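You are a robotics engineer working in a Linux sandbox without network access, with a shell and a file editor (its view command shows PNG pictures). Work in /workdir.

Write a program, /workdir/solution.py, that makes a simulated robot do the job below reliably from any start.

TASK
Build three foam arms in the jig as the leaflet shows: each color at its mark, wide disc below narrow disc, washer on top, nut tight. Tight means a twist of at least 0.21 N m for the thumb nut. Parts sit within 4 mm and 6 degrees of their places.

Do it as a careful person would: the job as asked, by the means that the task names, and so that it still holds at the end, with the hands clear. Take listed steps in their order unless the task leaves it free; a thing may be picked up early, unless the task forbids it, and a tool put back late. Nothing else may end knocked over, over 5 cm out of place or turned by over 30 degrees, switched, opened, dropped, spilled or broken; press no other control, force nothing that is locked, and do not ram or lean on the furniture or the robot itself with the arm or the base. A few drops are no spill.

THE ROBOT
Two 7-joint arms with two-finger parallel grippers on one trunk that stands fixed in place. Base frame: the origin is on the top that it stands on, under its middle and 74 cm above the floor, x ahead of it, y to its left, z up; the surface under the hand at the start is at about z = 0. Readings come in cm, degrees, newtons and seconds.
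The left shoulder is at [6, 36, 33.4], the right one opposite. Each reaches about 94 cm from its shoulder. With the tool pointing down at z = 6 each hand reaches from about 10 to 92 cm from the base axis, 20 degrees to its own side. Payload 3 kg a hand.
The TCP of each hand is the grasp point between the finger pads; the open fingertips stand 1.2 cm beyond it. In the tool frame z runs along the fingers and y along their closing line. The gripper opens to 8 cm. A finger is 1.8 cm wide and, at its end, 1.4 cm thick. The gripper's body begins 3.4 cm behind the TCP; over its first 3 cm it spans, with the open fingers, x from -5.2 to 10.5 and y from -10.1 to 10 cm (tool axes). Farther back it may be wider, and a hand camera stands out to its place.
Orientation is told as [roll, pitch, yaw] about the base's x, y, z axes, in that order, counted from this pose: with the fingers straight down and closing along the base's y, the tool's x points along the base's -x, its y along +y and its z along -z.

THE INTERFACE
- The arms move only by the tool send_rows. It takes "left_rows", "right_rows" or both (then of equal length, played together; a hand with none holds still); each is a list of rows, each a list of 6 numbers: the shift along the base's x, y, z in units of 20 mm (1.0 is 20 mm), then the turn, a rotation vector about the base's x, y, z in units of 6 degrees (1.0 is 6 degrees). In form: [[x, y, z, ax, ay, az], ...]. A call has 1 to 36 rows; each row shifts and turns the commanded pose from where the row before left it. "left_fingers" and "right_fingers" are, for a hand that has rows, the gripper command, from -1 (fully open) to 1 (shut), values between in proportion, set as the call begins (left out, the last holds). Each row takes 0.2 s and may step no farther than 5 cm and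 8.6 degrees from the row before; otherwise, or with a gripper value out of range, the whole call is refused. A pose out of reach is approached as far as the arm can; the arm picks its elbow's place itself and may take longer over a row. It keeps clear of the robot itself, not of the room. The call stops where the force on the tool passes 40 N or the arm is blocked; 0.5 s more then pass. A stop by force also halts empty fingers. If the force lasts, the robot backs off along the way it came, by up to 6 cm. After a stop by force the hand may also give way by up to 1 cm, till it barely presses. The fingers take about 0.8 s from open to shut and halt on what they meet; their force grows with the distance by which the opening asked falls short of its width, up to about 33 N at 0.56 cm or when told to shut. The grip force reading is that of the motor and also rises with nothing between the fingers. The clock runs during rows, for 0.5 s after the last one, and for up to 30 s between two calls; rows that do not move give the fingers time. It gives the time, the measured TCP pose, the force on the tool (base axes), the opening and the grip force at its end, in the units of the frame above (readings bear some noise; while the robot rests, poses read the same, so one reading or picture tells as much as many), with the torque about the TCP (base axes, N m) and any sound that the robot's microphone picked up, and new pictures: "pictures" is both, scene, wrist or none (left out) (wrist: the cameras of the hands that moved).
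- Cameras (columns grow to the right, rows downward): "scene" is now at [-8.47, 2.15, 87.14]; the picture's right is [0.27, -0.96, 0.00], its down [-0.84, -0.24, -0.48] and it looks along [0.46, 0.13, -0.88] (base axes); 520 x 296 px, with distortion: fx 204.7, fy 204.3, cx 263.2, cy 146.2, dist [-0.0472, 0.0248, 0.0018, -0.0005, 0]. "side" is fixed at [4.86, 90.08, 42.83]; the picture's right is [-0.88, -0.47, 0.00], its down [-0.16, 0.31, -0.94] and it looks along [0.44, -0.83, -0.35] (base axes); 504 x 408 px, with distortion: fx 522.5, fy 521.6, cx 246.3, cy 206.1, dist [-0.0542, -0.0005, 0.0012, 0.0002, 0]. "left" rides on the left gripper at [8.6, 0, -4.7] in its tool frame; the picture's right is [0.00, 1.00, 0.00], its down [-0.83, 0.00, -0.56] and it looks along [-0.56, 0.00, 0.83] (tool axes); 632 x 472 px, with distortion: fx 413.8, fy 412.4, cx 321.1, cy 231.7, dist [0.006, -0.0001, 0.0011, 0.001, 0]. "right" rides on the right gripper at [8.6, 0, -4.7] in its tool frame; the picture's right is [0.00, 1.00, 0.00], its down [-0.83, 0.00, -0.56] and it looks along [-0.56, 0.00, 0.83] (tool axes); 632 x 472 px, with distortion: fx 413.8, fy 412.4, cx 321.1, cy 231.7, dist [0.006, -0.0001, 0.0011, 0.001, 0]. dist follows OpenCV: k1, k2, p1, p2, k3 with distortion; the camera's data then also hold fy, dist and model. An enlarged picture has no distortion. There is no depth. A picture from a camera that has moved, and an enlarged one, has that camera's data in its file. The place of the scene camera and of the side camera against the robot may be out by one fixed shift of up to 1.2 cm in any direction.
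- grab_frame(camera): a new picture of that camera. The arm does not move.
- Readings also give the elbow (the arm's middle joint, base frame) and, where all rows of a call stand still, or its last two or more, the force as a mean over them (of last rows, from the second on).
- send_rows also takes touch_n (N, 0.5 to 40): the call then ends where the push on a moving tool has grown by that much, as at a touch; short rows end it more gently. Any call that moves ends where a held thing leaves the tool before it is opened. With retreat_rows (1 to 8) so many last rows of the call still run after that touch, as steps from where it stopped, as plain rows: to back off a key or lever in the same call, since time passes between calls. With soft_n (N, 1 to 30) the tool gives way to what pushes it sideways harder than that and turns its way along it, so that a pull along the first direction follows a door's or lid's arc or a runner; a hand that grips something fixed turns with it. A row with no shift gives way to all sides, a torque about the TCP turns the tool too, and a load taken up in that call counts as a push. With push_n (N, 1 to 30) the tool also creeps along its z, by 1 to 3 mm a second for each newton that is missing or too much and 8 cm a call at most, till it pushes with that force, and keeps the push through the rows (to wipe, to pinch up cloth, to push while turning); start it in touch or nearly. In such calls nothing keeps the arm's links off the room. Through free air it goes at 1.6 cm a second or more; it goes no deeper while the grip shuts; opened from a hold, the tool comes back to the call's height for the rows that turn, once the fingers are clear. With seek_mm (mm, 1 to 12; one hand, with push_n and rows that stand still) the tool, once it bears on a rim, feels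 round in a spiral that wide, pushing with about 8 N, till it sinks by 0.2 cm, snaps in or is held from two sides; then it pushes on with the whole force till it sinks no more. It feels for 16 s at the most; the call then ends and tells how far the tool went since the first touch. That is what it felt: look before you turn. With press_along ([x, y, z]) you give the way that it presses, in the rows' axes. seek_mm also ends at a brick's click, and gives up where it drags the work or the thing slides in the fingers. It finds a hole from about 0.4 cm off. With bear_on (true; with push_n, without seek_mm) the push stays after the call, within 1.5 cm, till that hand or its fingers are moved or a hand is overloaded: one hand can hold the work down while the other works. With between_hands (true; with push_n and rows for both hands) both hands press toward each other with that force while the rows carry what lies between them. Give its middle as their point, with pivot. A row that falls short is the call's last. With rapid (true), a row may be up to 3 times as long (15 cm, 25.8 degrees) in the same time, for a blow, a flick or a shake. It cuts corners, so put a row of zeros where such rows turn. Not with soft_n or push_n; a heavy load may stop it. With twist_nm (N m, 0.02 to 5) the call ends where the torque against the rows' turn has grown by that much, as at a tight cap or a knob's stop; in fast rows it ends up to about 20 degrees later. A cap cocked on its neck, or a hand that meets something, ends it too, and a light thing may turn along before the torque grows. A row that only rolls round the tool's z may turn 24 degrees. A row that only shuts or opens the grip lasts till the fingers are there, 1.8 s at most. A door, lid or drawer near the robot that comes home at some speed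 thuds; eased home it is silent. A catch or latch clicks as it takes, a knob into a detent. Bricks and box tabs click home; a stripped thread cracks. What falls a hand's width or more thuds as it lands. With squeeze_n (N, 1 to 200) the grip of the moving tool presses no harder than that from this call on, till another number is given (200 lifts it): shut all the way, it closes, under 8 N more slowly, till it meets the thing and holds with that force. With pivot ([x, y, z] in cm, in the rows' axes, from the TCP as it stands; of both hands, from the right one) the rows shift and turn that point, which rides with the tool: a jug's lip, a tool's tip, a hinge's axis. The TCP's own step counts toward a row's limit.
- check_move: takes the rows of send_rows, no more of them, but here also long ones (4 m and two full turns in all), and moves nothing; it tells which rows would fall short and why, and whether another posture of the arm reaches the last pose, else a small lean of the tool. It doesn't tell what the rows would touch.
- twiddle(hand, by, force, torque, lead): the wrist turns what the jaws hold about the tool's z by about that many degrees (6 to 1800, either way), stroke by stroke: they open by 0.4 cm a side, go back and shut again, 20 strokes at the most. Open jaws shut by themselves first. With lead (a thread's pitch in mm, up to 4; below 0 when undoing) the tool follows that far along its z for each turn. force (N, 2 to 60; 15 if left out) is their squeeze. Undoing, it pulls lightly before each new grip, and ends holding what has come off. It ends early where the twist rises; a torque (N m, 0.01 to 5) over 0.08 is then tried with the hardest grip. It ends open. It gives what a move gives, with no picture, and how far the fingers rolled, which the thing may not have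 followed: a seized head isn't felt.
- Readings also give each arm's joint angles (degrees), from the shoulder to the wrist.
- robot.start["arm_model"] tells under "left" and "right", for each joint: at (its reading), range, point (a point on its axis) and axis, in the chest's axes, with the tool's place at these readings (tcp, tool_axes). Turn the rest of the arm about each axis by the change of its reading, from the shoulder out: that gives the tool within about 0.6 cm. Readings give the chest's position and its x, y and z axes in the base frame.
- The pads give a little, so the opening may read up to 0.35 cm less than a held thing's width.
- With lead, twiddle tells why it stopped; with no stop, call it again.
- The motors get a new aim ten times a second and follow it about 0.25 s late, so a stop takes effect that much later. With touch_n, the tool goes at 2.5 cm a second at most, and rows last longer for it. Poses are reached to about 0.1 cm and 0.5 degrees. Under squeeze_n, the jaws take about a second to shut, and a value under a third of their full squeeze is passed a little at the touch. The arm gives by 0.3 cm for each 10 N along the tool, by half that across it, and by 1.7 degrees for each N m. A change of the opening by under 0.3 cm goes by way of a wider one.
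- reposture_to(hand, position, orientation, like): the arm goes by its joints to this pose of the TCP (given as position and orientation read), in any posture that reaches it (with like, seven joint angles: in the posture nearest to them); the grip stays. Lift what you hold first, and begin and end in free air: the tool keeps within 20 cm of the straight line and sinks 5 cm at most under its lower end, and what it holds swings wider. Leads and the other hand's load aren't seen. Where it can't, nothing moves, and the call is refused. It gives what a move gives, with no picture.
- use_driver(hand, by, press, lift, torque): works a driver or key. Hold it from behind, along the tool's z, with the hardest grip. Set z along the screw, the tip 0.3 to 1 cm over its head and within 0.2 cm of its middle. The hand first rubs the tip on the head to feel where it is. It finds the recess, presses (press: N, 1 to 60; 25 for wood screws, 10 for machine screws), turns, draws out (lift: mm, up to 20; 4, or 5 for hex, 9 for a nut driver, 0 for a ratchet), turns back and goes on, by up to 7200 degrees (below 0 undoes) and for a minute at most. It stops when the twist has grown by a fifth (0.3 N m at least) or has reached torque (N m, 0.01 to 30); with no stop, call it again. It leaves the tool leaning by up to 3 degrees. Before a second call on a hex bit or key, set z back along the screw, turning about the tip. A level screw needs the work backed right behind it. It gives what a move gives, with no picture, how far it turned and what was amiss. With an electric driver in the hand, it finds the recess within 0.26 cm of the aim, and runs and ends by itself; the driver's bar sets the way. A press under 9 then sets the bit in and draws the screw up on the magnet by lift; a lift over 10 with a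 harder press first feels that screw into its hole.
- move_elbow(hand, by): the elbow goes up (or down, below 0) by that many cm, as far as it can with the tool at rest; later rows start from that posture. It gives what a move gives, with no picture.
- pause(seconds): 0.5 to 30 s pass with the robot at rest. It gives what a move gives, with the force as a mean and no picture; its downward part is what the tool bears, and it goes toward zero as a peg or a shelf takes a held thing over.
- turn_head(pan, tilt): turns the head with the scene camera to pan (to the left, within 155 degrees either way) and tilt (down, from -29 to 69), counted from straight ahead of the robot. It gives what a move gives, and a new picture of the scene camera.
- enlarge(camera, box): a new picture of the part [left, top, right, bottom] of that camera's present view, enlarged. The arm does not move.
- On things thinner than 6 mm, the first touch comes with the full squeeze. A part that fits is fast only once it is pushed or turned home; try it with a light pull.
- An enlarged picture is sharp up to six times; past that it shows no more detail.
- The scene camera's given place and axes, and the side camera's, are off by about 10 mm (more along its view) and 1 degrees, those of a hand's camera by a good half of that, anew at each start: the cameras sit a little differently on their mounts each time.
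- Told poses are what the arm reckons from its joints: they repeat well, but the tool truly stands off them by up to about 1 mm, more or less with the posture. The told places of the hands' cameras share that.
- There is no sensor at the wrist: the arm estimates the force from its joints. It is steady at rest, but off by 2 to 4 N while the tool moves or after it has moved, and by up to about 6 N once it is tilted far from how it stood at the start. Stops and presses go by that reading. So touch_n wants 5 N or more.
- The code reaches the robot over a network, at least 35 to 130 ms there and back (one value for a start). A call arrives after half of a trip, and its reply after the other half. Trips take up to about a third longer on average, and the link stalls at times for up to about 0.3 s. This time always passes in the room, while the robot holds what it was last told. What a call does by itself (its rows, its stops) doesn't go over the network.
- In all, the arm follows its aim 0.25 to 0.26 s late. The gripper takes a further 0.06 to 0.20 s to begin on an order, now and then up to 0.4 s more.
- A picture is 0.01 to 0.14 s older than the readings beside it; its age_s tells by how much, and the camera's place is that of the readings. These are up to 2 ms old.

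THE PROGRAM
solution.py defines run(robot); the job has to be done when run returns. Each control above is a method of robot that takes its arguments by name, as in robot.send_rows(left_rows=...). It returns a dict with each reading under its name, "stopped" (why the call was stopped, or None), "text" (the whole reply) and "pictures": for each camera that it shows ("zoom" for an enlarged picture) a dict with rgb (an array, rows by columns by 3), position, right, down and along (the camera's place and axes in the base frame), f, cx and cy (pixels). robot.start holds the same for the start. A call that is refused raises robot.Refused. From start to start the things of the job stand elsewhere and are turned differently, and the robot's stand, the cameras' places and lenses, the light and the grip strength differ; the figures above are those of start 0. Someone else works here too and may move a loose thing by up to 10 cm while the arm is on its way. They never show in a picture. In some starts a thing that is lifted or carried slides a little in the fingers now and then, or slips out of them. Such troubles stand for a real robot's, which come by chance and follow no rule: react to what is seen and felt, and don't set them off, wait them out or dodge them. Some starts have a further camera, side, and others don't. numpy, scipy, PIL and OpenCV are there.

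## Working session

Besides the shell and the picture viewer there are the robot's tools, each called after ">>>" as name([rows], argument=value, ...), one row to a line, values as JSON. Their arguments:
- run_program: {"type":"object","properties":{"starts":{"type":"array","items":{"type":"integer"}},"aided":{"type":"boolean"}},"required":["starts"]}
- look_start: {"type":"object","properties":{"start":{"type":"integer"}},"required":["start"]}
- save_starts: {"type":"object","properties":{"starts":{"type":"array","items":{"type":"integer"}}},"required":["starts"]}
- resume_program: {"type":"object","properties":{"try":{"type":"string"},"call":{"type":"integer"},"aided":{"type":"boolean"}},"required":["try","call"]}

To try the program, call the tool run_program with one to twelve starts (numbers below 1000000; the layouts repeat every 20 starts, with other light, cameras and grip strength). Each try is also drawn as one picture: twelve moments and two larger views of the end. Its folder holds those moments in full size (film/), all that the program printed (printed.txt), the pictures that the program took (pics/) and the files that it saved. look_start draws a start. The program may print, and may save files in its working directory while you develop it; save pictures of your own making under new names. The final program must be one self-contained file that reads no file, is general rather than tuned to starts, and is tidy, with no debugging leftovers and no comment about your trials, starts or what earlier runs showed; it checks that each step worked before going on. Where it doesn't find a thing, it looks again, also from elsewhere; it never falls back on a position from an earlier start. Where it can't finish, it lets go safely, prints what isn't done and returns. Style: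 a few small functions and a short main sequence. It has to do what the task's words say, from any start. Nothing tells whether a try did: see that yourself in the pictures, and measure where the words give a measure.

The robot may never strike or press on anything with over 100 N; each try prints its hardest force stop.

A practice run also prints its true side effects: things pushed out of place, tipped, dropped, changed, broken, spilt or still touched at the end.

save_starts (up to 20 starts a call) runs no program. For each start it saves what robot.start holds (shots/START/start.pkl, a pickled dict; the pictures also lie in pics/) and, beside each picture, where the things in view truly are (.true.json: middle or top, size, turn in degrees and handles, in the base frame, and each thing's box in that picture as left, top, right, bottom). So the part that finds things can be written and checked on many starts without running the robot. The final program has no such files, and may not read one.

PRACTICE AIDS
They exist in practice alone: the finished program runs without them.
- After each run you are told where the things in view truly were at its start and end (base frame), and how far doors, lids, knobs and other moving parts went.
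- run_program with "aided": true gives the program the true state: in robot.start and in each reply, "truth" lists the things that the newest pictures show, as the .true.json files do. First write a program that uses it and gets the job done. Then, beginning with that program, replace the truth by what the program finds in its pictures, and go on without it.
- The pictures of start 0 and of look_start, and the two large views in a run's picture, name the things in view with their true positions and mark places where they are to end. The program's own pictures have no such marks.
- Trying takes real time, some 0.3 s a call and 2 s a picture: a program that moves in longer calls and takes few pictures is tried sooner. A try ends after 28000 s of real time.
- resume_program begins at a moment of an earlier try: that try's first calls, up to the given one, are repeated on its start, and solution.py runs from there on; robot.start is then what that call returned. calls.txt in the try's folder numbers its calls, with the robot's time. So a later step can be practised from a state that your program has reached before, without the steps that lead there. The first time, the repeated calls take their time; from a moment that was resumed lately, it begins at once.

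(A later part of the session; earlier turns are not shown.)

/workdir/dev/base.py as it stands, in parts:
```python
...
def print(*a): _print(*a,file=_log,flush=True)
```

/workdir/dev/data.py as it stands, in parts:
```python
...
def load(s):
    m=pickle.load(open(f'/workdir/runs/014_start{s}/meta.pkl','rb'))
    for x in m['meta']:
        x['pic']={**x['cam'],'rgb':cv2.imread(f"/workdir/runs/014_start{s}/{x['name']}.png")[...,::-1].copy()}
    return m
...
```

```bash
cd /workdir && cat src/f_task.py
```

```text
# ---------------------------------------------------------------- looking around

def look_from(cell, point, distance, slant, headings, arms):
    """Aims a hand camera at a point from the first heading that will do, and takes a picture."""
    routes = []
    for rank, heading in enumerate(headings):
        axes = pointing_down(cell.jig.yaw + heading, angle(cell.arm.sight, UP) - slant)
        routes.append(Route(0.7 * rank, axes, [point - axes @ (cell.arm.lens + distance * cell.arm.sight)]))
    route = choose(cell, routes, 8, arms)
    if route is None:
        raise Setback('no arm can look there')
    travel(cell, route.arm, route.joints)
    if cell.reading('grip_width') < 7.8:
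        cell.grip(8)
    return cell.look()


def find_jig(cell, arm):
    for x, y in ((37, 5), (37, -12), (37, 22), (47, 5), (30, 5)):
        view = look_from(cell, np.array([x, y, PLATE_TOP]), 41, 6, (0, 20, -20), [arm])
        jig = spot_jig(view)
        if jig:
            return view, jig
    raise Setback('the jig was not found')


def calibrate(cell, arm):
    """Finds how a hand camera sits on its mount and where the jig is, from several sides."""
    view, jig = find_jig(cell, arm)
    cell.jig, arm.mount, _ = fit_jig([view], jig, np.zeros(6), 0.2, (1.2, 0.8, 0.5, 0.3, 0.15))
    arm.cast = view.cast = colour_cast(view, cell.jig)
    marks, views = read_marks(view, cell.jig), [view]
    for heading, slant in ((75, 34), (0, 20), (-75, 34)):
        views.append(look_from(cell, cell.jig.point(-1, 0, SOCKET_TOP), 22, slant,
                               (heading, heading * 0.8 + 5), [arm]))
    reaches = (1, 1, 0.7, 0.7, 0.4, 0.4, 0.2, 0.2, 0.1, 0.1, 0.05)
    jig, mount, share = fit_jig(views, cell.jig, np.zeros(6), 0.6, reaches)
    if share < 0.45 or len(marks) < len(COLOURS):
        raise Setback('the jig was not made out clearly')
    cell.jig, cell.marks, arm.jig, arm.mount = jig, marks, jig, mount


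def overview(cell, x, y, headings=(0, 15, -15, 30, -30), distance=41):
    return look_from(cell, cell.jig.point(x, y, PLATE_TOP), distance, 6, headings, cell.arms)


def covers(view, part, point):
    """Whether a part lies on, or right beside, the line of sight through a point."""
    way = unit(point - view.eye)
    return np.linalg.norm(np.cross(part.surface() - view.eye, way), axis=1).min() < 0.6 + width_of(part.kind) / 2


def take_stock(cell, view):
    """Brings the list of loose parts up to date for all that a picture shows."""
    def is_free(points):
        on_jig, on_leaflet = ((points - frame.origin) @ frame.axes for frame in (cell.jig, cell.leaflet))
        return ~((on_leaflet[..., 0] > -0.5) & (abs(on_leaflet[..., 1]) < 21.5)
                 | (abs(on_jig[..., 0]) < 2.2) & (abs(on_jig[..., 1]) < 11.5))

    built = [cell.seated(colour, step) for colour in COLOURS for step in cell.stacks[colour]]
    labels = [cell.jig.point(LABEL_X, y + shift, PLATE_TOP) for y in SOCKETS for shift in (-2, 0, 2)]
    found = []
    for kind, point, way in sightings(view, is_free):
        if any(covers(view, part, point) for part in found + built):
            continue
        if 'disc' in kind and np.linalg.norm(labels - point, axis=1).min() < 1.2:
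            continue
        part = identify(cell.enlarge(view, point, 11 if kind == 'spindle' else 4.5), kind, point, way)
        if part and view.shows(view.project(part.surface())).mean() > 0.9:
            found.append(part)
    unseen = [part for part in cell.loose if not view.shows(view.project(part.surface())).all()
              and all(np.linalg.norm(part.centre - new.centre) > 2 for new in found)]
    cell.loose = unseen + found


def survey(cell):
    """Looks over the whole board: the leaflet, the loose parts and the spindles' rack."""
    views = []
    for y in (27, 0, -27):
        views.append(overview(cell, 0, y))
        cell.leaflet = fit_leaflet(views, cell.jig)
        take_stock(cell, views[-1])
    cell.rack = [bar for part in cell.loose if part.kind == 'spindle' and part.centre[2] > 3.1
                 for bar in cradle(part)]


def find(cell, kind, near):
    """The loose parts of a kind; if none is known, seeks them ever farther from a point."""
    sweep = [(0, y) for y in (-27, 0, 27)]
    wider = [(x, y) for x in (-10, 9) for y in (-42, -14, 14, 42)]
    for spots, headings in ((sweep, (0, 15, -15, 30, -30)), (wider, (0, 45, -45, 90, -90)),
                            (sweep + wider, (70, -70, 120, -120, 180))):
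        for x, y in sorted(spots, key=lambda spot: np.linalg.norm(cell.jig.point(*spot, 0) - near)):
            if any(part.kind == kind for part in cell.loose):
                return [part for part in cell.loose if part.kind == kind]
            try:
                take_stock(cell, overview(cell, x, y, headings))
            except Setback as setback:
                print(f'Looking elsewhere: {setback}.')
    raise Setback(f'no {kind} was found')


# ---------------------------------------------------------------- picking up

def approach(cost, axes, place):
    """The route to a grasp: from above, and over the last stretch along the fingers."""
    near = place - 6 * axes[:, 2]
    return Route(cost, axes, [np.r_[near[:2], HOVER], near, place])


def spindle_grasps(part):
    """Across the sleeve, with the camera over the thread."""
    level = np.array([part.axis, np.cross(-UP, part.axis), -UP]).T
    level[:, 1] = unit(level[:, 1])
    level[:, 2] = np.cross(level[:, 0], level[:, 1])
    for roll, lean, depth in itertools.product(range(-30, 31, 6), (-10, -20), (0.4, 0.7)):
        axes = level @ turn(X * roll) @ turn(Y * lean)
        cost = abs(roll) / 8 + abs(lean) / 10 + 2 * depth
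        yield approach(cost, axes, part.centre - 0.7 * part.axis - depth * axes[:, 2])


def round_grasps(part):
    """Across the rim, as nearly along the part's axis as there is room for."""
    ideal = {'washer': 1.0, 'nut': 0.75}.get(part.kind, 0.7)
    upright = part.axis * np.copysign(1, part.axis[2])
    frame = turn(UP * np.degrees(np.arctan2(upright[1], upright[0]))) @ turn(Y * part.tilt)
    for yaw, lean in itertools.product(range(0, 360, 15), range(-80, 81, 10)):
        axes = frame @ pointing_down(yaw, lean)
        slant = angle(axes[:, 2], -UP)
        if slant > 55 or abs(axes[2, 1]) > 0.2:
            continue
        for depth, aside in itertools.product({ideal, ideal + 0.15, 1.15}, (0, -0.4, 0.4)):
            cost = abs(lean) / 10 + slant / 25 + 6 * (depth - ideal) + 2 * abs(aside)
            yield approach(cost, axes, part.centre - axes @ [aside, 0, depth])


def refit(view, part):
    """A loose part measured anew from close by."""
    if part.kind == 'spindle':
        return fit_part(view, part, 0.3 * np.eye(3), part.axes.T * 2, NEAR_SEARCH)
    if part.tilt < 1:
        return fit_part(view, part, LEVEL_SHIFTS / 2, [], (0.5,) + NEAR_SEARCH)
    return fit_part(view, part, 0.25 * np.eye(3), part.axes.T[:2] * 5, (0.5,) + NEAR_SEARCH)


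def opening_for(kind):
    return min(width_of(kind) + 1.6, 8)


def pick(cell, kind):
    """Grasps a part of a kind and lifts it."""
    opening, choices = opening_for(kind), []
    for part in find(cell, kind, cell.pose()[0]):
        grasps = list((spindle_grasps if kind == 'spindle' else round_grasps)(part))
        for route in grasps:
            route.cost += cell.random.uniform(0, 0.5)
        choices.append((choose(cell, grasps, opening, cell.arms, but=part), part))
    choices = [(route, part) for route, part in choices if route]
    if not choices:
        cell.loose = [part for part in cell.loose if part.kind != kind]
        raise Setback(f'there is no room to grasp a {kind}')
    route, part = min(choices, key=lambda choice: choice[0].cost - 3 * choice[1].share)
    travel(cell, route.arm, route.joints)
    cell.loose.remove(part)
    cell.go(route.stops[1], route.axes, opening=8)
    view = cell.look()
    seen = refit(view, part)
    if seen.share < 0.5 or np.linalg.norm(seen.centre - part.centre) > 0.9 or not has_colour(view, seen):
        raise Setback(f'the {kind} is no longer where it was')
    change = swing(part.axis, seen.axis)
    place, axes = seen.centre + change @ (route.stops[2] - part.centre), change @ route.axes
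    cell.go(place - 4 * axes[:, 2], axes, opening=opening)
    cell.go(place, axes, step=1, touch_n=12)
    cell.grip(0)
    if abs(cell.reading('grip_width') - width_of(kind) + 0.1) > 0.3:
        cell.grip(opening)
        raise Setback(f'the fingers did not close on the {kind}')
    cell.held = seen.into(*cell.pose())
    cell.held.centre[1] = 0
    if kind != 'spindle' and cell.held.axis[2] > 0:
        cell.held = cell.held.moved(0, cell.held.axes[:, 0] * 180)
    cell.move(cell.pose()[0] + 3 * UP, axes, step=1.5)
    rise(cell)
    measure_held(cell, cell.look())


def measure_held(cell, view):
    """Updates how the part lies in the fingers; it can slide and pivot between the pads."""
    place, axes = cell.pose()
    part, (x, y, z) = cell.held.out_of(place, axes), axes.T

    def fitted(guess, freedom):
        return fit_part(view, guess, [freedom * 0.15 * x, 0.05 * y, freedom * 0.15 * z],
                        [freedom * 2 * y, 0.5 * x, 0.5 * z], NEAR_SEARCH[2 - freedom:])

    best = fitted(part, 1)
    if best.share < 0.8:
        slid = best_of([fitted(part.moved(-drop * UP, pivot * y), 2)
                        for drop in (0, 0.4, 0.8) for pivot in (-30, -15, 0, 15, 30)])
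        best = slid if slid.share > best.share + 0.12 else best
    if best.share > 0.45:
        cell.held = best.into(place, axes)


# ---------------------------------------------------------------- putting in place

def holding_at(cell, centre, axes):
    """The tool pose that brings the held part to a pose."""
    tool = axes @ cell.held.axes.T
    return centre - tool @ cell.held.centre, tool


def let_go(cell):
    opening, cell.held = opening_for(cell.held.kind), None
    cell.grip(opening)


def lay_down(cell):
    """Puts the held part on a free spot of the board, as flat as the hand allows."""
    kind, routes = cell.held.kind, []
    spots = np.array([cell.jig.point(x, y, 4) for x in range(-14, 15, 2) for y in range(-31, 32, 2)])
    room = gaps(cell.obstacles(cell.arm) + floors(cell.jig)[2:], spots[:, None], np.zeros(1))
    room = np.minimum(room, gaps(floors(cell.jig)[2:], spots[:, None] * [1, 1, 0.4], np.zeros(1)))
    merit = np.minimum(room, 9) - 0.03 * np.linalg.norm(spots - cell.pose()[0], axis=1)
    level = lying_axes(X) if kind == 'spindle' else np.eye(3)
    for spot, yaw, lean in itertools.product(np.argsort(-merit)[:6], range(0, 360, 30), (0, 15, 30, 42)):
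        tool = pointing_down(yaw, -10 if kind == 'spindle' else 0)
        axis = tool @ cell.held.axis
        flat = unit(axis * [1, 1, 0]) if kind == 'spindle' else UP
        tool = turn(unit(np.cross(axis, flat)) * max(angle(axis, flat) - lean, 0)) @ tool
        part = cell.held.out_of(spots[spot], tool)
        for spare in (0.15, 0.5, 1.0):
            place = spots[spot] + (spots[spot] - part.centre) * [1, 1, 0] + UP * (BOARD_TOP + spare - part.bottom())
            routes.append(Route(lean / 8 + 2 * spare - merit[spot], tool, [np.r_[place[:2], HOVER], place]))
    route = choose(cell, routes, opening_for(kind), [cell.arm])
    if route is None:
        raise Setback(f'there is no room to put the {kind} down')
    travel(cell, cell.arm, route.joints)
    cell.go(route.stops[1] + 2 * UP, route.axes)
    cell.move(route.stops[1], route.axes, step=0.5, touch_n=8)
    let_go(cell)
    rise(cell)


def press(cell, force, rows=6, **options):
    cell.rows([STILL] * rows, push_n=force, press_along=[0, 0, -1], **options)


def held_height(cell):
    return cell.held.out_of(*cell.pose()).centre[2]


def line_up(cell, centre, axes):
    """Brings the held part to a pose exactly."""
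    for _ in range(2):
        cell.go(*holding_at(cell, centre, axes))


def plug_in(cell, colour):
    """Stands the held spindle in its socket."""
    seat, routes = cell.seated(colour, 'spindle'), []
    for yaw in range(0, 360, 90):
        place, axes = holding_at(cell, seat.centre, turn(UP * yaw) @ seat.axes)
        stops = [place + UP * (HOVER + 5 - place[2]), place, place - 13 * axes[:, 2] + 2 * UP]
        routes.append(Route(0, axes, stops))
    route = choose(cell, routes, 4, [cell.arm])
    if route is None:
        lay_down(cell)
        raise Setback('the spindle cannot be stood up with this grasp')
    upright = route.axes @ cell.held.axes
    travel(cell, cell.arm, route.joints)
    mouth = seat.centre + UP * (SOCKET_TOP - PLATE_TOP)
    cell.go(*holding_at(cell, mouth + 2.5 * UP, upright))
    measure_held(cell, cell.look())
    line_up(cell, mouth + 0.3 * UP, upright)
    sought = False
    for _ in range(6):
        before = held_height(cell)
        press(cell, 14)
        if before - held_height(cell) < 0.1:
            if held_height(cell) < mouth[2] - 0.7 or sought:
                break
            press(cell, 12, 3, seek_mm=5)
            sought = True
        if held_height(cell) < seat.centre[2] + 0.12:
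            break
    if held_height(cell) > seat.centre[2] + 0.35:
        raise Setback('the spindle did not go home')
    let_go(cell)
    place, axes = cell.pose()
    cell.go(place - 5 * axes[:, 2] + 0.3 * UP, axes)
    cell.go(route.stops[2], axes, opening=8)


def sight_stack(cell, view, colour, step):
    """The part of a step as seen on its spindle, taken to be at its proper height."""
    part = cell.seated(colour, step)
    if cell.held:
        view.hide(cell.held.out_of(*cell.pose()).surface())
    return fit_part(view, part, LEVEL_SHIFTS / 2, [], NEAR_SEARCH)


def tip_of(cell, view, colour):
    """Where the spindle's tip is, from the top part of its stack and the socket under it."""
    step = cell.stacks[colour][-1]
    top, seat = sight_stack(cell, view, colour, step), cell.seated(colour, step)
    lean = (top.centre - seat.centre) * (top.share > 0.45)
    return np.r_[(seat.centre + lean * (1.3 if 'wide' in step or step == 'spindle' else 1))[:2], TIP_TOP]


def hover_over(cell, colour, step):
    """Takes the held part over its spindle; gives its axes there and the height to release it at."""
    seat, routes = cell.seated(colour, step), []
    half = ROUND[seat.kind][1] / 2
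    lowest = TIP_TOP + 0.1 if step == 'nut' else seat.centre[2] + 0.15
    for yaw, height in itertools.product(range(0, 360, 15), np.arange(lowest, TIP_TOP + half - 0.5, 0.4)):
        place, axes = holding_at(cell, np.r_[seat.centre[:2], height], turn(UP * yaw))
        routes.append(Route(height - lowest, axes, [np.r_[place[:2], HOVER], place]))
    route = choose(cell, routes, opening_for(seat.kind), [cell.arm], colour, WOUND if step == 'nut' else None)
    if route is None:
        lay_down(cell)
        raise Setback(f'the {seat.kind} cannot be put on with this grasp')
    travel(cell, cell.arm, route.joints)
    goal = cell.held.out_of(route.stops[1], route.axes)
    return goal.axes, goal.centre[2]


def slide_on(cell, colour, step):
    """Puts the held disc, washer or nut over the tip and lowers it; gives where the tip is."""
    axes, height = hover_over(cell, colour, step)
    planned, view = cell.held, cell.look()
    measure_held(cell, view)
    check_grasp(cell)
    tip, half = tip_of(cell, view, colour), ROUND[planned.kind][1] / 2
    if 'wide' in step:
        height += planned.centre[2] - cell.held.centre[2]
    line_up(cell, tip + UP * (half + 0.35), axes)
    for last_try in (False, True):
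        if step == 'nut':
            press(cell, 5, 5)
        else:
            cell.move(*holding_at(cell, np.r_[tip[:2], height], axes), step=0.4, touch_n=7)
        if held_height(cell) < (TIP_TOP + half - 0.35 if step == 'nut' else height + 0.35):
            return cell.held.out_of(*cell.pose()).centre
        if not last_try:
            press(cell, 6, 3, seek_mm=3)
            tip = cell.held.out_of(*cell.pose()).centre
    raise Setback(f'the {planned.kind} did not go onto the spindle')


def check_grasp(cell):
    """Puts a part down again that lies too far askew in the fingers to be put on."""
    held = cell.held
    askew, aside = angle(held.axis, -UP), abs(held.centre[0])
    if (askew > 5 or aside > 0.25 or held.centre[2] > 1.3) if held.kind == 'nut' else askew > 32:
        lay_down(cell)
        raise Setback(f'the {held.kind} lay askew in the fingers')


WOUND, STROKE_ROWS, ROW_ROLL, TIGHT = -185, 12, 23.9, 0.33


def roll(cell, sign, **options):
    cell.rows([np.r_[0, 0, 0, cell.pose()[1][:, 2] * sign * ROW_ROLL / 6]] * STROKE_ROWS, **options)


def tighten(cell, centre):
    """Runs the nut down with a light grip that slips at the seat, then twists it tight."""
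    axes = cell.pose()[1]
    axes = swing(axes[:, 2], -UP) @ axes
    place, lowest = centre + 0.8 * UP, STEPS['nut'] + 0.85
    roll(cell, 1, squeeze_n=10, push_n=4)
    for stroke in range(7):
        cell.held = None
        cell.grip(opening_for('nut'))
        roll(cell, -1 if stroke < 6 else -0.5)
        place[2] = max(place[2] - THREAD_LEAD * STROKE_ROWS * ROW_ROLL / 360, lowest)
        cell.go(place, axes if stroke < 6 else swing(cell.pose()[1][:, 2], -UP) @ cell.pose()[1])
        cell.grip(0, squeeze=10)
        if abs(cell.reading('grip_width') - width_of('nut')) > 0.3:
            raise Setback('the nut is not on the spindle')
        if stroke < 6:
            roll(cell, 1)
    cell.grip(0)
    axes = cell.pose()[1]
    for _ in range(8):
        cell.call('twiddle', hand=cell.arm.name, by=150, force=33, torque=TIGHT, lead=10 * THREAD_LEAD)
        if 'rose to the torque' in cell.now['text']:
            return
        cell.go(np.r_[place[:2], lowest], swing(cell.pose()[1][:, 2], -UP) @ cell.pose()[1])
    raise Setback('the nut did not come tight')


def sits_right(cell, view, colour, step):
    """Whether a picture shows the part of a step on its spindle at its height."""
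    part, seat = sight_stack(cell, view, colour, step), cell.seated(colour, step)
    if step == 'nut':
        seat.centre[:2] = sight_stack(cell, view, colour, 'narrow {} disc').centre[:2]
    return part.share > 0.5 and np.linalg.norm(part.centre - seat.centre) < (0.3 if step == 'nut' else 0.5)


def confirm(cell, colour, step):
    """Checks a placed part from where the hand is and, in doubt, from other sides."""
    if sits_right(cell, cell.look(), colour, step):
        return
    rise(cell)
    for headings in ((0, 30, -30), (60, -60, 90, -90), (180, 150, -150)):
        view = look_from(cell, cell.seated(colour, step).centre, 22, 30, headings, [cell.arm])
        if sits_right(cell, view, colour, step):
            return
    raise Setback(f'the {step.format(colour)} does not sit on its spindle')


def put_on(cell, colour, step):
    """Brings one part to its place and checks it there."""
    if cell.held is None:
        pick(cell, step.format(colour))
    if step == 'spindle':
        plug_in(cell, colour)
    else:
        check_grasp(cell)
        centre = slide_on(cell, colour, step)
        if step == 'nut':
            tighten(cell, centre)
        else:
            let_go(cell)
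        cell.go(np.r_[cell.pose()[0][:2], HOVER], cell.pose()[1])
    confirm(cell, colour, step)
    cell.stacks[colour].append(step)
    rise(cell)


# ---------------------------------------------------------------- the job

def insist(cell, action, *arguments, tries=8):
    """Does a step, and after a setback lifts the hand and tries again."""
    for left in range(tries, 0, -1):
        try:
            return action(cell, *arguments)
        except Setback as setback:
            print(f'At {cell.now["clock"]:.0f} s: {setback}.')
            if left == 1:
                raise
        with contextlib.suppress(Setback):
            rise(cell)
            if cell.held is None:
                cell.grip(8)


def clear_hands(cell):
    """Puts down what is still held and parks the working arm."""
    if cell.held:
        lay_down(cell)
    rise(cell)
    travel(cell, cell.arm, PARKED)


def run(robot):
    cell = Cell(robot)
    try:
        insist(cell, travel, cell.arms[1], PARKED)
        for arm in cell.arms:
            insist(cell, calibrate, arm, tries=3)
        insist(cell, survey, tries=3)
        for step in STEPS:
            for colour in sorted(COLOURS, key=cell.marks.get, reverse=True):
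                insist(cell, put_on, colour, step)
    except Setback:
        print('Not done:', ', '.join(f'{step.format(colour)} of the {colour} arm' for step in STEPS
                                     for colour in COLOURS if step not in cell.stacks[colour]))
    with contextlib.suppress(Setback):
        insist(cell, clear_hands, tries=3)
```

```bash
cd /workdir; cat dev/v.py dev/data.py dev/mont.py; ls shots/0 shots/0/pics; python3 -c "
import json;d=json.load(open('shots/0/pics/'+sorted(f for f in __import__('os').listdir('shots/0/pics') if 'true' in f)[0]));print(json.dumps(d)[:2500])"
```

```text
from data import *
import time,sys,glob
exec(''.join(open(f).read() for f in sorted(glob.glob('/workdir/src/[a-c]_*.py'))))
np.set_printoptions(precision=2,suppress=True,linewidth=220)
def hide(view,pose,width=8):
    p,R=pose
    for s in(-1,1):
        pts=np.array([[x,s*(width/2+y),z] for z,t in((1.4,1.7),(-3.4,4.0)) for x in(-1.2,1.2) for y in(-.2,t)])
        cv2.fillConvexPoly(view.hidden,cv2.convexHull(np.int32(view.project(pts@R.T+p))),1)
def mk(x,cal=None):
    mount,cast=cal[x['hand']] if cal else (np.zeros(6),np.zeros(2))
    v=View(x['pic'],mount,cast); hide(v,x['pose']); return v
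def calibrate(m,pick=None):
    cal={}
    for h in('right','left'):
        X_=[x for x in m['meta'] if x['hand']==h and (x['tag']=='cal' or x['name']=='p01')]
        if pick: X_=[X_[i] for i in pick]
        V=[mk(x) for x in X_]
        jig=Frame(np.array([m['jig'][0]+1,m['jig'][1],0.]),0)
        jig,mount,sh=fit_jig(V,jig,np.zeros(6),.6,[1,1,.7,.7,.4,.4,.2,.2,.1,.1,.05])
        cal[h]=mount,colour_cast(V[0],jig); cal[h+'jig']=jig,sh
    return cal
def cals():
    try: return pickle.load(open('/tmp/cals.pkl','rb'))
    except Exception:
        C={s:calibrate(load(s)) for s in S}; pickle.dump(C,open('/tmp/cals.pkl','wb')); return C
def draw(view,parts,k=1):
    im=cv2.resize(np.uint8(np.clip(view.rgb[...,::-1]*1.3,0,255)),None,fx=k,fy=k,interpolation=cv2.INTER_CUBIC)
    for p in parts:
        P,_,f=outline_of(p,view)
        for q in (view.project(P[f>0])+.5)*k-.5: cv2.circle(im,tuple(int(a) for a in np.round(q)),0 if k<2 else 1,(0,255,255),-1)
    return im
def kind_of(t): return 'spindle' if 'spindle' in t['name'] else t['name'].replace('foam ','').replace('thick ','').replace('thumb ','')
import pickle,cv2,numpy as np
S=[0,2,3,5,6,8,10,12,13,16,17,19]
def load(s):
    m=pickle.load(open(f'/workdir/runs/014_start{s}/meta.pkl','rb'))
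    for x in m['meta']:
        x['pic']={**x['cam'],'rgb':cv2.imread(f"/workdir/runs/014_start{s}/{x['name']}.png")[...,::-1].copy()}
    return m
def proj(c,P):
    q=(np.array(P)-c['position'])@np.array([c['right'],c['down'],c['along']]).T
    return q[...,:2]/q[...,2:]*[c['f'],c['fy']]+[c['cx'],c['cy']]
import cv2,numpy as np,json,glob,os
def mont(ims,cols):
    h=max(i.shape[0] for i in ims); w=max(i.shape[1] for i in ims)
    rows=(len(ims)+cols-1)//cols
    M=np.zeros((rows*h,cols*w,3),np.uint8)
    for k,i in enumerate(ims):
        M[k//cols*h:k//cols*h+i.shape[0],k%cols*w:k%cols*w+i.shape[1]]=i
    return M
if __name__=='__main__':
  for cam in ['scene','side']:
    ims=[]
    for s in range(20):
        f=f'shots/{s}/pics/000_{cam}.png'
        if os.path.exists(f):
            im=cv2.imread(f); cv2.putText(im,str(s),(5,25),0,0.9,(0,255,255),2); ims.append(im)
    cv2.imwrite(f'view/{cam}_a.png',mont(ims[:10],3)); cv2.imwrite(f'view/{cam}_b.png',mont(ims[10:],3))
shots/0:
pics
start.pkl

shots/0/pics:
000_left.json
000_left.png
000_left.true.json
000_right.json
000_right.png
000_right.true.json
000_scene.json
000_scene.png
000_scene.true.json
000_side.json
000_side.png
000_side.true.json
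{"time_s": 0.0, "things": [{"name": "arm spindle", "centre": [24.0, 35.0, 3.6], "size": [3.1, 3.1, 16.0], "yaw": 89.0, "tilt": 90, "foot_top_z": [2.0, 5.2]}, {"name": "wide green foam disc", "centre": [27.2, -22.8, 2.5], "size": [5.8, 5.8, 2.5], "yaw": 94.0, "tilt": 0, "foot_top_z": [1.2, 3.7]}, {"name": "narrow green foam disc", "centre": [44.0, -12.2, 2.5], "size": [4.8, 4.8, 2.5], "yaw": 88.0, "tilt": 0, "foot_top_z": [1.2, 3.7]}, {"name": "thick washer", "centre": [55.0, 42.7, 0.4], "size": [3.2, 3.0, 0.8], "yaw": -134.0, "tilt": 0, "foot_top_z": [0.0, 0.8], "box": [324, 158, 353, 188]}, {"name": "arm spindle", "centre": [30.5, 35.0, 3.6], "size": [3.1, 3.1, 16.0], "yaw": 89.0, "tilt": 90, "foot_top_z": [2.0, 5.2]}, {"name": "wide blue foam disc", "centre": [35.0, -9.5, 2.5], "size": [5.2, 5.2, 2.5], "yaw": -90.0, "tilt": 0, "foot_top_z": [1.2, 3.7]}, {"name": "narrow blue foam disc", "centre": [49.1, -26.7, 1.9], "size": [4.2, 4.2, 2.5], "yaw": -4.0, "tilt": 20, "foot_top_z": [-0.1, 3.8]}, {"name": "thick washer", "centre": [46.9, 30.7, 1.6], "size": [3.2, 3.0, 0.8], "yaw": 31.0, "tilt": 0, "foot_top_z": [1.2, 2.0], "box": [198, 85, 233, 120]}, {"name": "arm spindle", "centre": [37.0, 35.0, 3.6], "size": [3.1, 3.1, 16.0], "yaw": 89.0, "tilt": 90, "foot_top_z": [2.0, 5.2], "box": [147, -9, 348, 9]}, {"name": "wide pink foam disc", "centre": [34.0, -23.4, 2.5], "size": [4.6, 4.6, 2.5], "yaw": 92.0, "tilt": 0, "foot_top_z": [1.2, 3.7]}, {"name": "narrow pink foam disc", "centre": [28.7, -8.6, 2.5], "size": [3.6, 3.6, 2.5], "yaw": -164.0, "tilt": 0, "foot_top_z": [1.2, 3.7]}, {"name": "thick washer", "centre": [49.0, 25.7, 1.6], "size": [3.2, 3.0, 0.8], "yaw": 178.0, "tilt": 0, "foot_top_z": [1.2, 2.0], "box": [152, 107, 187, 141]}, {"name": "thumb nut", "centre": [26.2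, 22.2, 1.9], "size": [2.8, 2.8, 1.4], "yaw": -73.0, "tilt": 0, "foot_top_z": [1.2, 2.6]}, {"name": "thumb nut", "centre": [27.3, 4.2, 1.9], "size": [2.8, 2.8, 1.4], "yaw": -32.0, "tilt": 0, "foot_top_z": [1.2, 2.6]}, {"name": "thumb nut", "centre": [22.4, -0.3, 1.9], "size": [2.8, 2.8, 1.4], "yaw": -176.0, "tilt": 0, "foot_top_z": [1.2, 2.6]}, {"name": "foam arm leaflet", "centre": [63.0, 10.0, 13.3], "size": [42.0, 19.3, 26.5], "yaw": -90.0, "tilt": 0, "foot_top_z": [0.0, 26.5], "box": [-3, 159, 249, 474]}]}
```

View /workdir/start0/pics/000_scene.png

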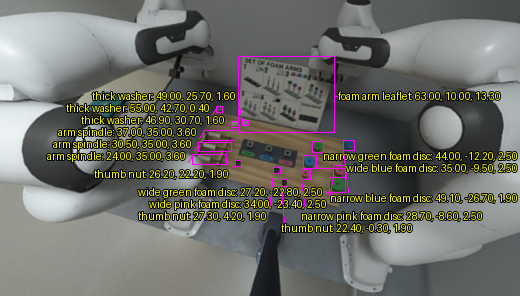

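```bash
cd /workdir && python3 - <<'E'
import json,glob,pickle
for s in (0,10):
    names={}
    for f in glob.glob(f'shots/{s}/pics/*.true.json'):
        for t in json.load(open(f))['things']: names[(t['name'],tuple(t['centre']))]=t
    print(s,len(names))
    for k,t in names.items():
        if s==10 or 'disc' not in k[0] and 'washer' not in k[0]: print({a:b for a,b in t.items() if a!='box'})
st=pickle.load(open('shots/0/start.pkl','rb'))
print({k:(v if k not in('pictures','text') else '...') for k,v in st.items()})
print({k:(v if k!='rgb' else v.shape) for k,v in st['pictures']['right'].items()})
E
head -c 1500 runs/014_start0/calls.txt; ls runs/014_start0 | head -50
```

```text
0 16
{'name': 'arm spindle', 'centre': [24.0, 35.0, 3.6], 'size': [3.1, 3.1, 16.0], 'yaw': 89.0, 'tilt': 90, 'foot_top_z': [2.0, 5.2]}
{'name': 'arm spindle', 'centre': [30.5, 35.0, 3.6], 'size': [3.1, 3.1, 16.0], 'yaw': 89.0, 'tilt': 90, 'foot_top_z': [2.0, 5.2]}
{'name': 'arm spindle', 'centre': [37.0, 35.0, 3.6], 'size': [3.1, 3.1, 16.0], 'yaw': 89.0, 'tilt': 90, 'foot_top_z': [2.0, 5.2]}
{'name': 'thumb nut', 'centre': [26.2, 22.2, 1.9], 'size': [2.8, 2.8, 1.4], 'yaw': -73.0, 'tilt': 0, 'foot_top_z': [1.2, 2.6]}
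{'name': 'thumb nut', 'centre': [27.3, 4.2, 1.9], 'size': [2.8, 2.8, 1.4], 'yaw': -32.0, 'tilt': 0, 'foot_top_z': [1.2, 2.6]}
{'name': 'thumb nut', 'centre': [22.4, -0.3, 1.9], 'size': [2.8, 2.8, 1.4], 'yaw': -176.0, 'tilt': 0, 'foot_top_z': [1.2, 2.6]}
{'name': 'foam arm leaflet', 'centre': [63.0, 10.0, 13.3], 'size': [42.0, 19.3, 26.5], 'yaw': -90.0, 'tilt': 0, 'foot_top_z': [0.0, 26.5]}
10 16
{'name': 'arm spindle', 'centre': [19.0, 25.0, 3.6], 'size': [3.1, 3.1, 16.0], 'yaw': 89.0, 'tilt': 90, 'foot_top_z': [2.0, 5.2]}
{'name': 'wide green foam disc', 'centre': [22.5, -29.9, 2.5], 'size': [5.8, 5.8, 2.5], 'yaw': 100.0, 'tilt': 0, 'foot_top_z': [1.2, 3.7]}
{'name': 'narrow green foam disc', 'centre': [40.7, -16.0, 2.5], 'size': [4.8, 4.8, 2.5], 'yaw': -175.0, 'tilt': 0, 'foot_top_z': [1.2, 3.7]}
{'name': 'thick washer', 'centre': [38.3, 35.4, 1.4], 'size': [3.2, 3.0, 0.8], 'yaw': 143.0, 'tilt': 45, 'foot_top_z': [-0.4, 3.2]}
{'name': 'arm spindle', 'centre': [25.5, 25.0, 3.6], 'size': [3.1, 3.1, 16.0], 'yaw': 89.0, 'tilt': 90, 'foot_top_z': [2.0, 5.2]}
{'name': 'wide blue foam disc', 'centre': [34.1, -20.0, 2.5], 'size': [5.2, 5.2, 2.5], 'yaw': 4.0, 'tilt': 0, 'foot_top_z': [1.2, 3.7]}
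{'name': 'narrow blue foam disc', 'centre': [46.2, -32.5, 2.5], 'size': [4.2, 4.2, 2.5], 'yaw': -87.0, 'tilt': 0, 'foot_top_z': [1.2, 3.7]}
{'name': 'thick washer', 'centre': [38.8, 19.5, 1.6], 'size': [3.2, 3.0, 0.8], 'yaw': 31.0, 'tilt': 0, 'foot_top_z': [1.2, 2.0]}
{'name': 'arm spindle', 'centre': [32.0, 25.0, 3.6], 'size': [3.1, 3.1, 16.0], 'yaw': 89.0, 'tilt': 90, 'foot_top_z': [2.0, 5.2]}
{'name': 'wide pink foam disc', 'centre': [33.4, -33.8, 2.5], 'size': [4.6, 4.6, 2.5], 'yaw': -72.0, 'tilt': 0, 'foot_top_z': [1.2, 3.7]}
{'name': 'narrow pink foam disc', 'centre': [20.7, -15.4, 2.5], 'size': [3.6, 3.6, 2.5], 'yaw': -176.0, 'tilt': 0, 'foot_top_z': [1.2, 3.7]}
{'name': 'thick washer', 'centre': [38.1, 10.4, 1.6], 'size': [3.2, 3.0, 0.8], 'yaw': -23.0, 'tilt': 0, 'foot_top_z': [1.2, 2.0]}
{'name': 'thumb nut', 'centre': [19.0, 7.5, 1.9], 'size': [2.8, 2.8, 1.4], 'yaw': -90.0, 'tilt': 0, 'foot_top_z': [1.2, 2.6]}
{'name': 'thumb nut', 'centre': [21.5, 2.4, 1.9], 'size': [2.8, 2.8, 1.4], 'yaw': -26.0, 'tilt': 0, 'foot_top_z': [1.2, 2.6]}
{'name': 'thumb nut', 'centre': [21.5, -8.4, 1.9], 'size': [2.8, 2.8, 1.4], 'yaw': 147.0, 'tilt': 0, 'foot_top_z': [1.2, 2.6]}
{'name': 'foam arm leaflet', 'centre': [58.0, 0.0, 13.3], 'size': [42.0, 19.3, 26.5], 'yaw': -90.0, 'tilt': 0, 'foot_top_z': [0.0, 26.5]}
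{'stopped': None, 'text': '...', 'clock': 0.0, 'left_position': [43.51, 41.69, 36.17], 'left_orientation': [0.0, 0.0, 0.1], 'left_contact_force': [0.0, 0.0, 0.0], 'left_moment': [0.0, 0.0, 0.0], 'left_grip_width': 8.0, 'left_grip_force': 0.1, 'left_joint angles': [-6.7, -31.3, -1.8, 144.9, -0.9, 66.4, -7.7], 'left_elbow': [-3.31, 35.2, 64.7], 'right_position': [61.24, -9.09, 30.02], 'right_orientation': [0.1, -0.1, -0.4], 'right_contact_force': [0.0, 0.0, 0.0], 'right_moment': [0.0, 0.0, 0.0], 'right_grip_width': 8.0, 'right_grip_force': 0.1, 'right_joint angles': [22.5, 13.0, 3.8, 106.5, -0.9, 60.5, 27.0], 'right_elbow': [19.79, -29.7, 62.4], 'chest position': [-0.01, 0.0, 33.41], 'chest axes': [[1.0, 0.0, 0.0], [0.0, 1.0, 0.0], [0.0, 0.0, 1.0]], 'head pan, tilt': [15.9, 61.2], 'pictures': '...', 'arm_model': {'left': {'at': [-6.66, -31.3, -1.75, 144.9, -0.95, 66.36, -7.71], 'range': [[-164.0, 164.0], [-99.0, 99.0], [-164.0, 164.0], [6.0, 174.0], [-164.0, 164.0], [-33.0, 179.0], [-209.0, 119.0]], 'point': [[6.0, 36.0, 0.0], [6.0, 36.0, 0.0], [-10.31, 34.09, 27.0], [-3.34, 35.16, 31.29], [34.78, 40.5, 23.47], [34.78, 40.5, 23.47], [43.5, 41.69, 12.77]], 'axis': [[0.0, 0.0, -1.0], [-0.116, 0.9932, 0.0], [0.5161, 0.0603, -0.8544], [-0.1419, 0.9897, -0.0159], [-0.9079, -0.1238, 0.4005], [-0.1354, 0.9908, -0.0008], [-0.0006, 0.0007, 1.0]], 'slides': [False, False, False, False, False, False, False], 'tcp': [43.51, 41.68, 2.77], 'tool_axes': [[-1.0, -0.0013, -0.0006], [-0.0013, 1.0, -0.0007], [0.0006, -0.0007, -1.0]]}, 'right': {'at': [22.46, 12.95, 3.79, 106.48, -0.93, 60.51, 26.96], 'range': [[-164.0, 164.0], [-99.0, 99.0], [-164.0, 164.0], [6.0, 174.0], [-164.0, 164.0], [-33.0, 179.0], [-209.0, 119.0]], 'point': [[6.0, -36.0, 0.0], [6.0, -36.0, 0.0], [12.55, -33.29, 30.8],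 [19.75, -29.73, 28.95], [53.34, -13.04, 17.29], [53.34, -13.04, 17.29], [61.22, -9.09, 6.6]], 'axis': [[0.0, 0.0, 1.0], [-0.382, 0.9242, 0.0], [0.2071, 0.0856, 0.9746], [-0.4407, 0.8975, 0.0148], [0.7788, 0.3905, -0.4909], [-0.4479, 0.8941, 0.0006], [0.0011, 0.0012, -1.0]], 'slides': [False, False, False, False, False, False, False], 'tcp': [61.23, -9.08, -3.4], 'tool_axes': [[-1.0, 0.0062, -0.0011], [0.0062, 1.0, 0.0013], [0.0011, 0.0012, -1.0]]}}}
{'position': array([52.62, -9.  , 34.8 ]), 'right': array([5.4e-03, 1.0e+00, 3.0e-04]), 'down': array([ 0.8258, -0.0046,  0.5639]), 'along': array([ 0.5639, -0.0029, -0.8258]), 'f': 413.8, 'cx': 321.1, 'cy': 231.7, 'fy': 412.4, 'dist': array([ 0.006 , -0.0001,  0.0011,  0.001 ,  0.    ]), 'model': 'radial', 'age_s': 0.036, 'rgb': (472, 632, 3)}
1 0.8 s send_rows
2 2.0 s send_rows
3 3.1 s send_rows
4 6.3 s send_rows
5 8.7 s send_rows
6 8.8 s grab_frame
7 10.7 s send_rows
8 10.8 s grab_frame
9 12.5 s send_rows
10 12.6 s grab_frame
11 15.3 s send_rows
12 15.4 s grab_frame
13 18.3 s send_rows
14 18.4 s grab_frame
15 21.7 s send_rows
16 21.9 s grab_frame
17 24.5 s send_rows
18 24.6 s grab_frame
19 27.6 s send_rows
20 27.7 s grab_frame
21 30.7 s send_rows
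22 33.5 s send_rows
23 33.6 s grab_frame
24 34.7 s send_rows
25 34.8 s grab_frame
26 36.5 s send_rows
27 36.6 s grab_frame
28 38.7 s send_rows
29 38.9 s grab_frame
30 40.9 s send_rows
31 41.0 s grab_frame
32 42.8 s send_rows
33 42.9 s grab_frame
34 45.0 s send_rows
35 46.8 s send_rows
36 48.4 s send_rows
37 48.5 s grab_frame
38 50.4 s send_rows
39 50.5 s grab_frame
40 53.2 s send_rows
41 53.3 s grab_frame
42 56.1 s send_rows
43 56.3 s grab_frame
44 59.1 s send_rows
45 59.3 s grab_frame
46 62.1 s send_rows
47 62.2 s grab_frame
48 65.2 s send_rows
49 65.4 s grab_frame
50 67.4 s send_rows
51 67.5 s grab_frame
52 68.6 s send_rows
53 68.7 s grab_frame
calls.txt
film
film.png
log.txt
meta.pkl
p00.png
p01.png
p02.png
p03.png
p04.png
p05.png
p06.png
p07.png
p08.png
p09.png
p10.png
p11.png
p12.png
p13.png
p14.png
p15.png
p16.png
p17.png
p18.png
p19.png
p20.png
p21.png
p22.png
pics
printed.txt
solution.py
```

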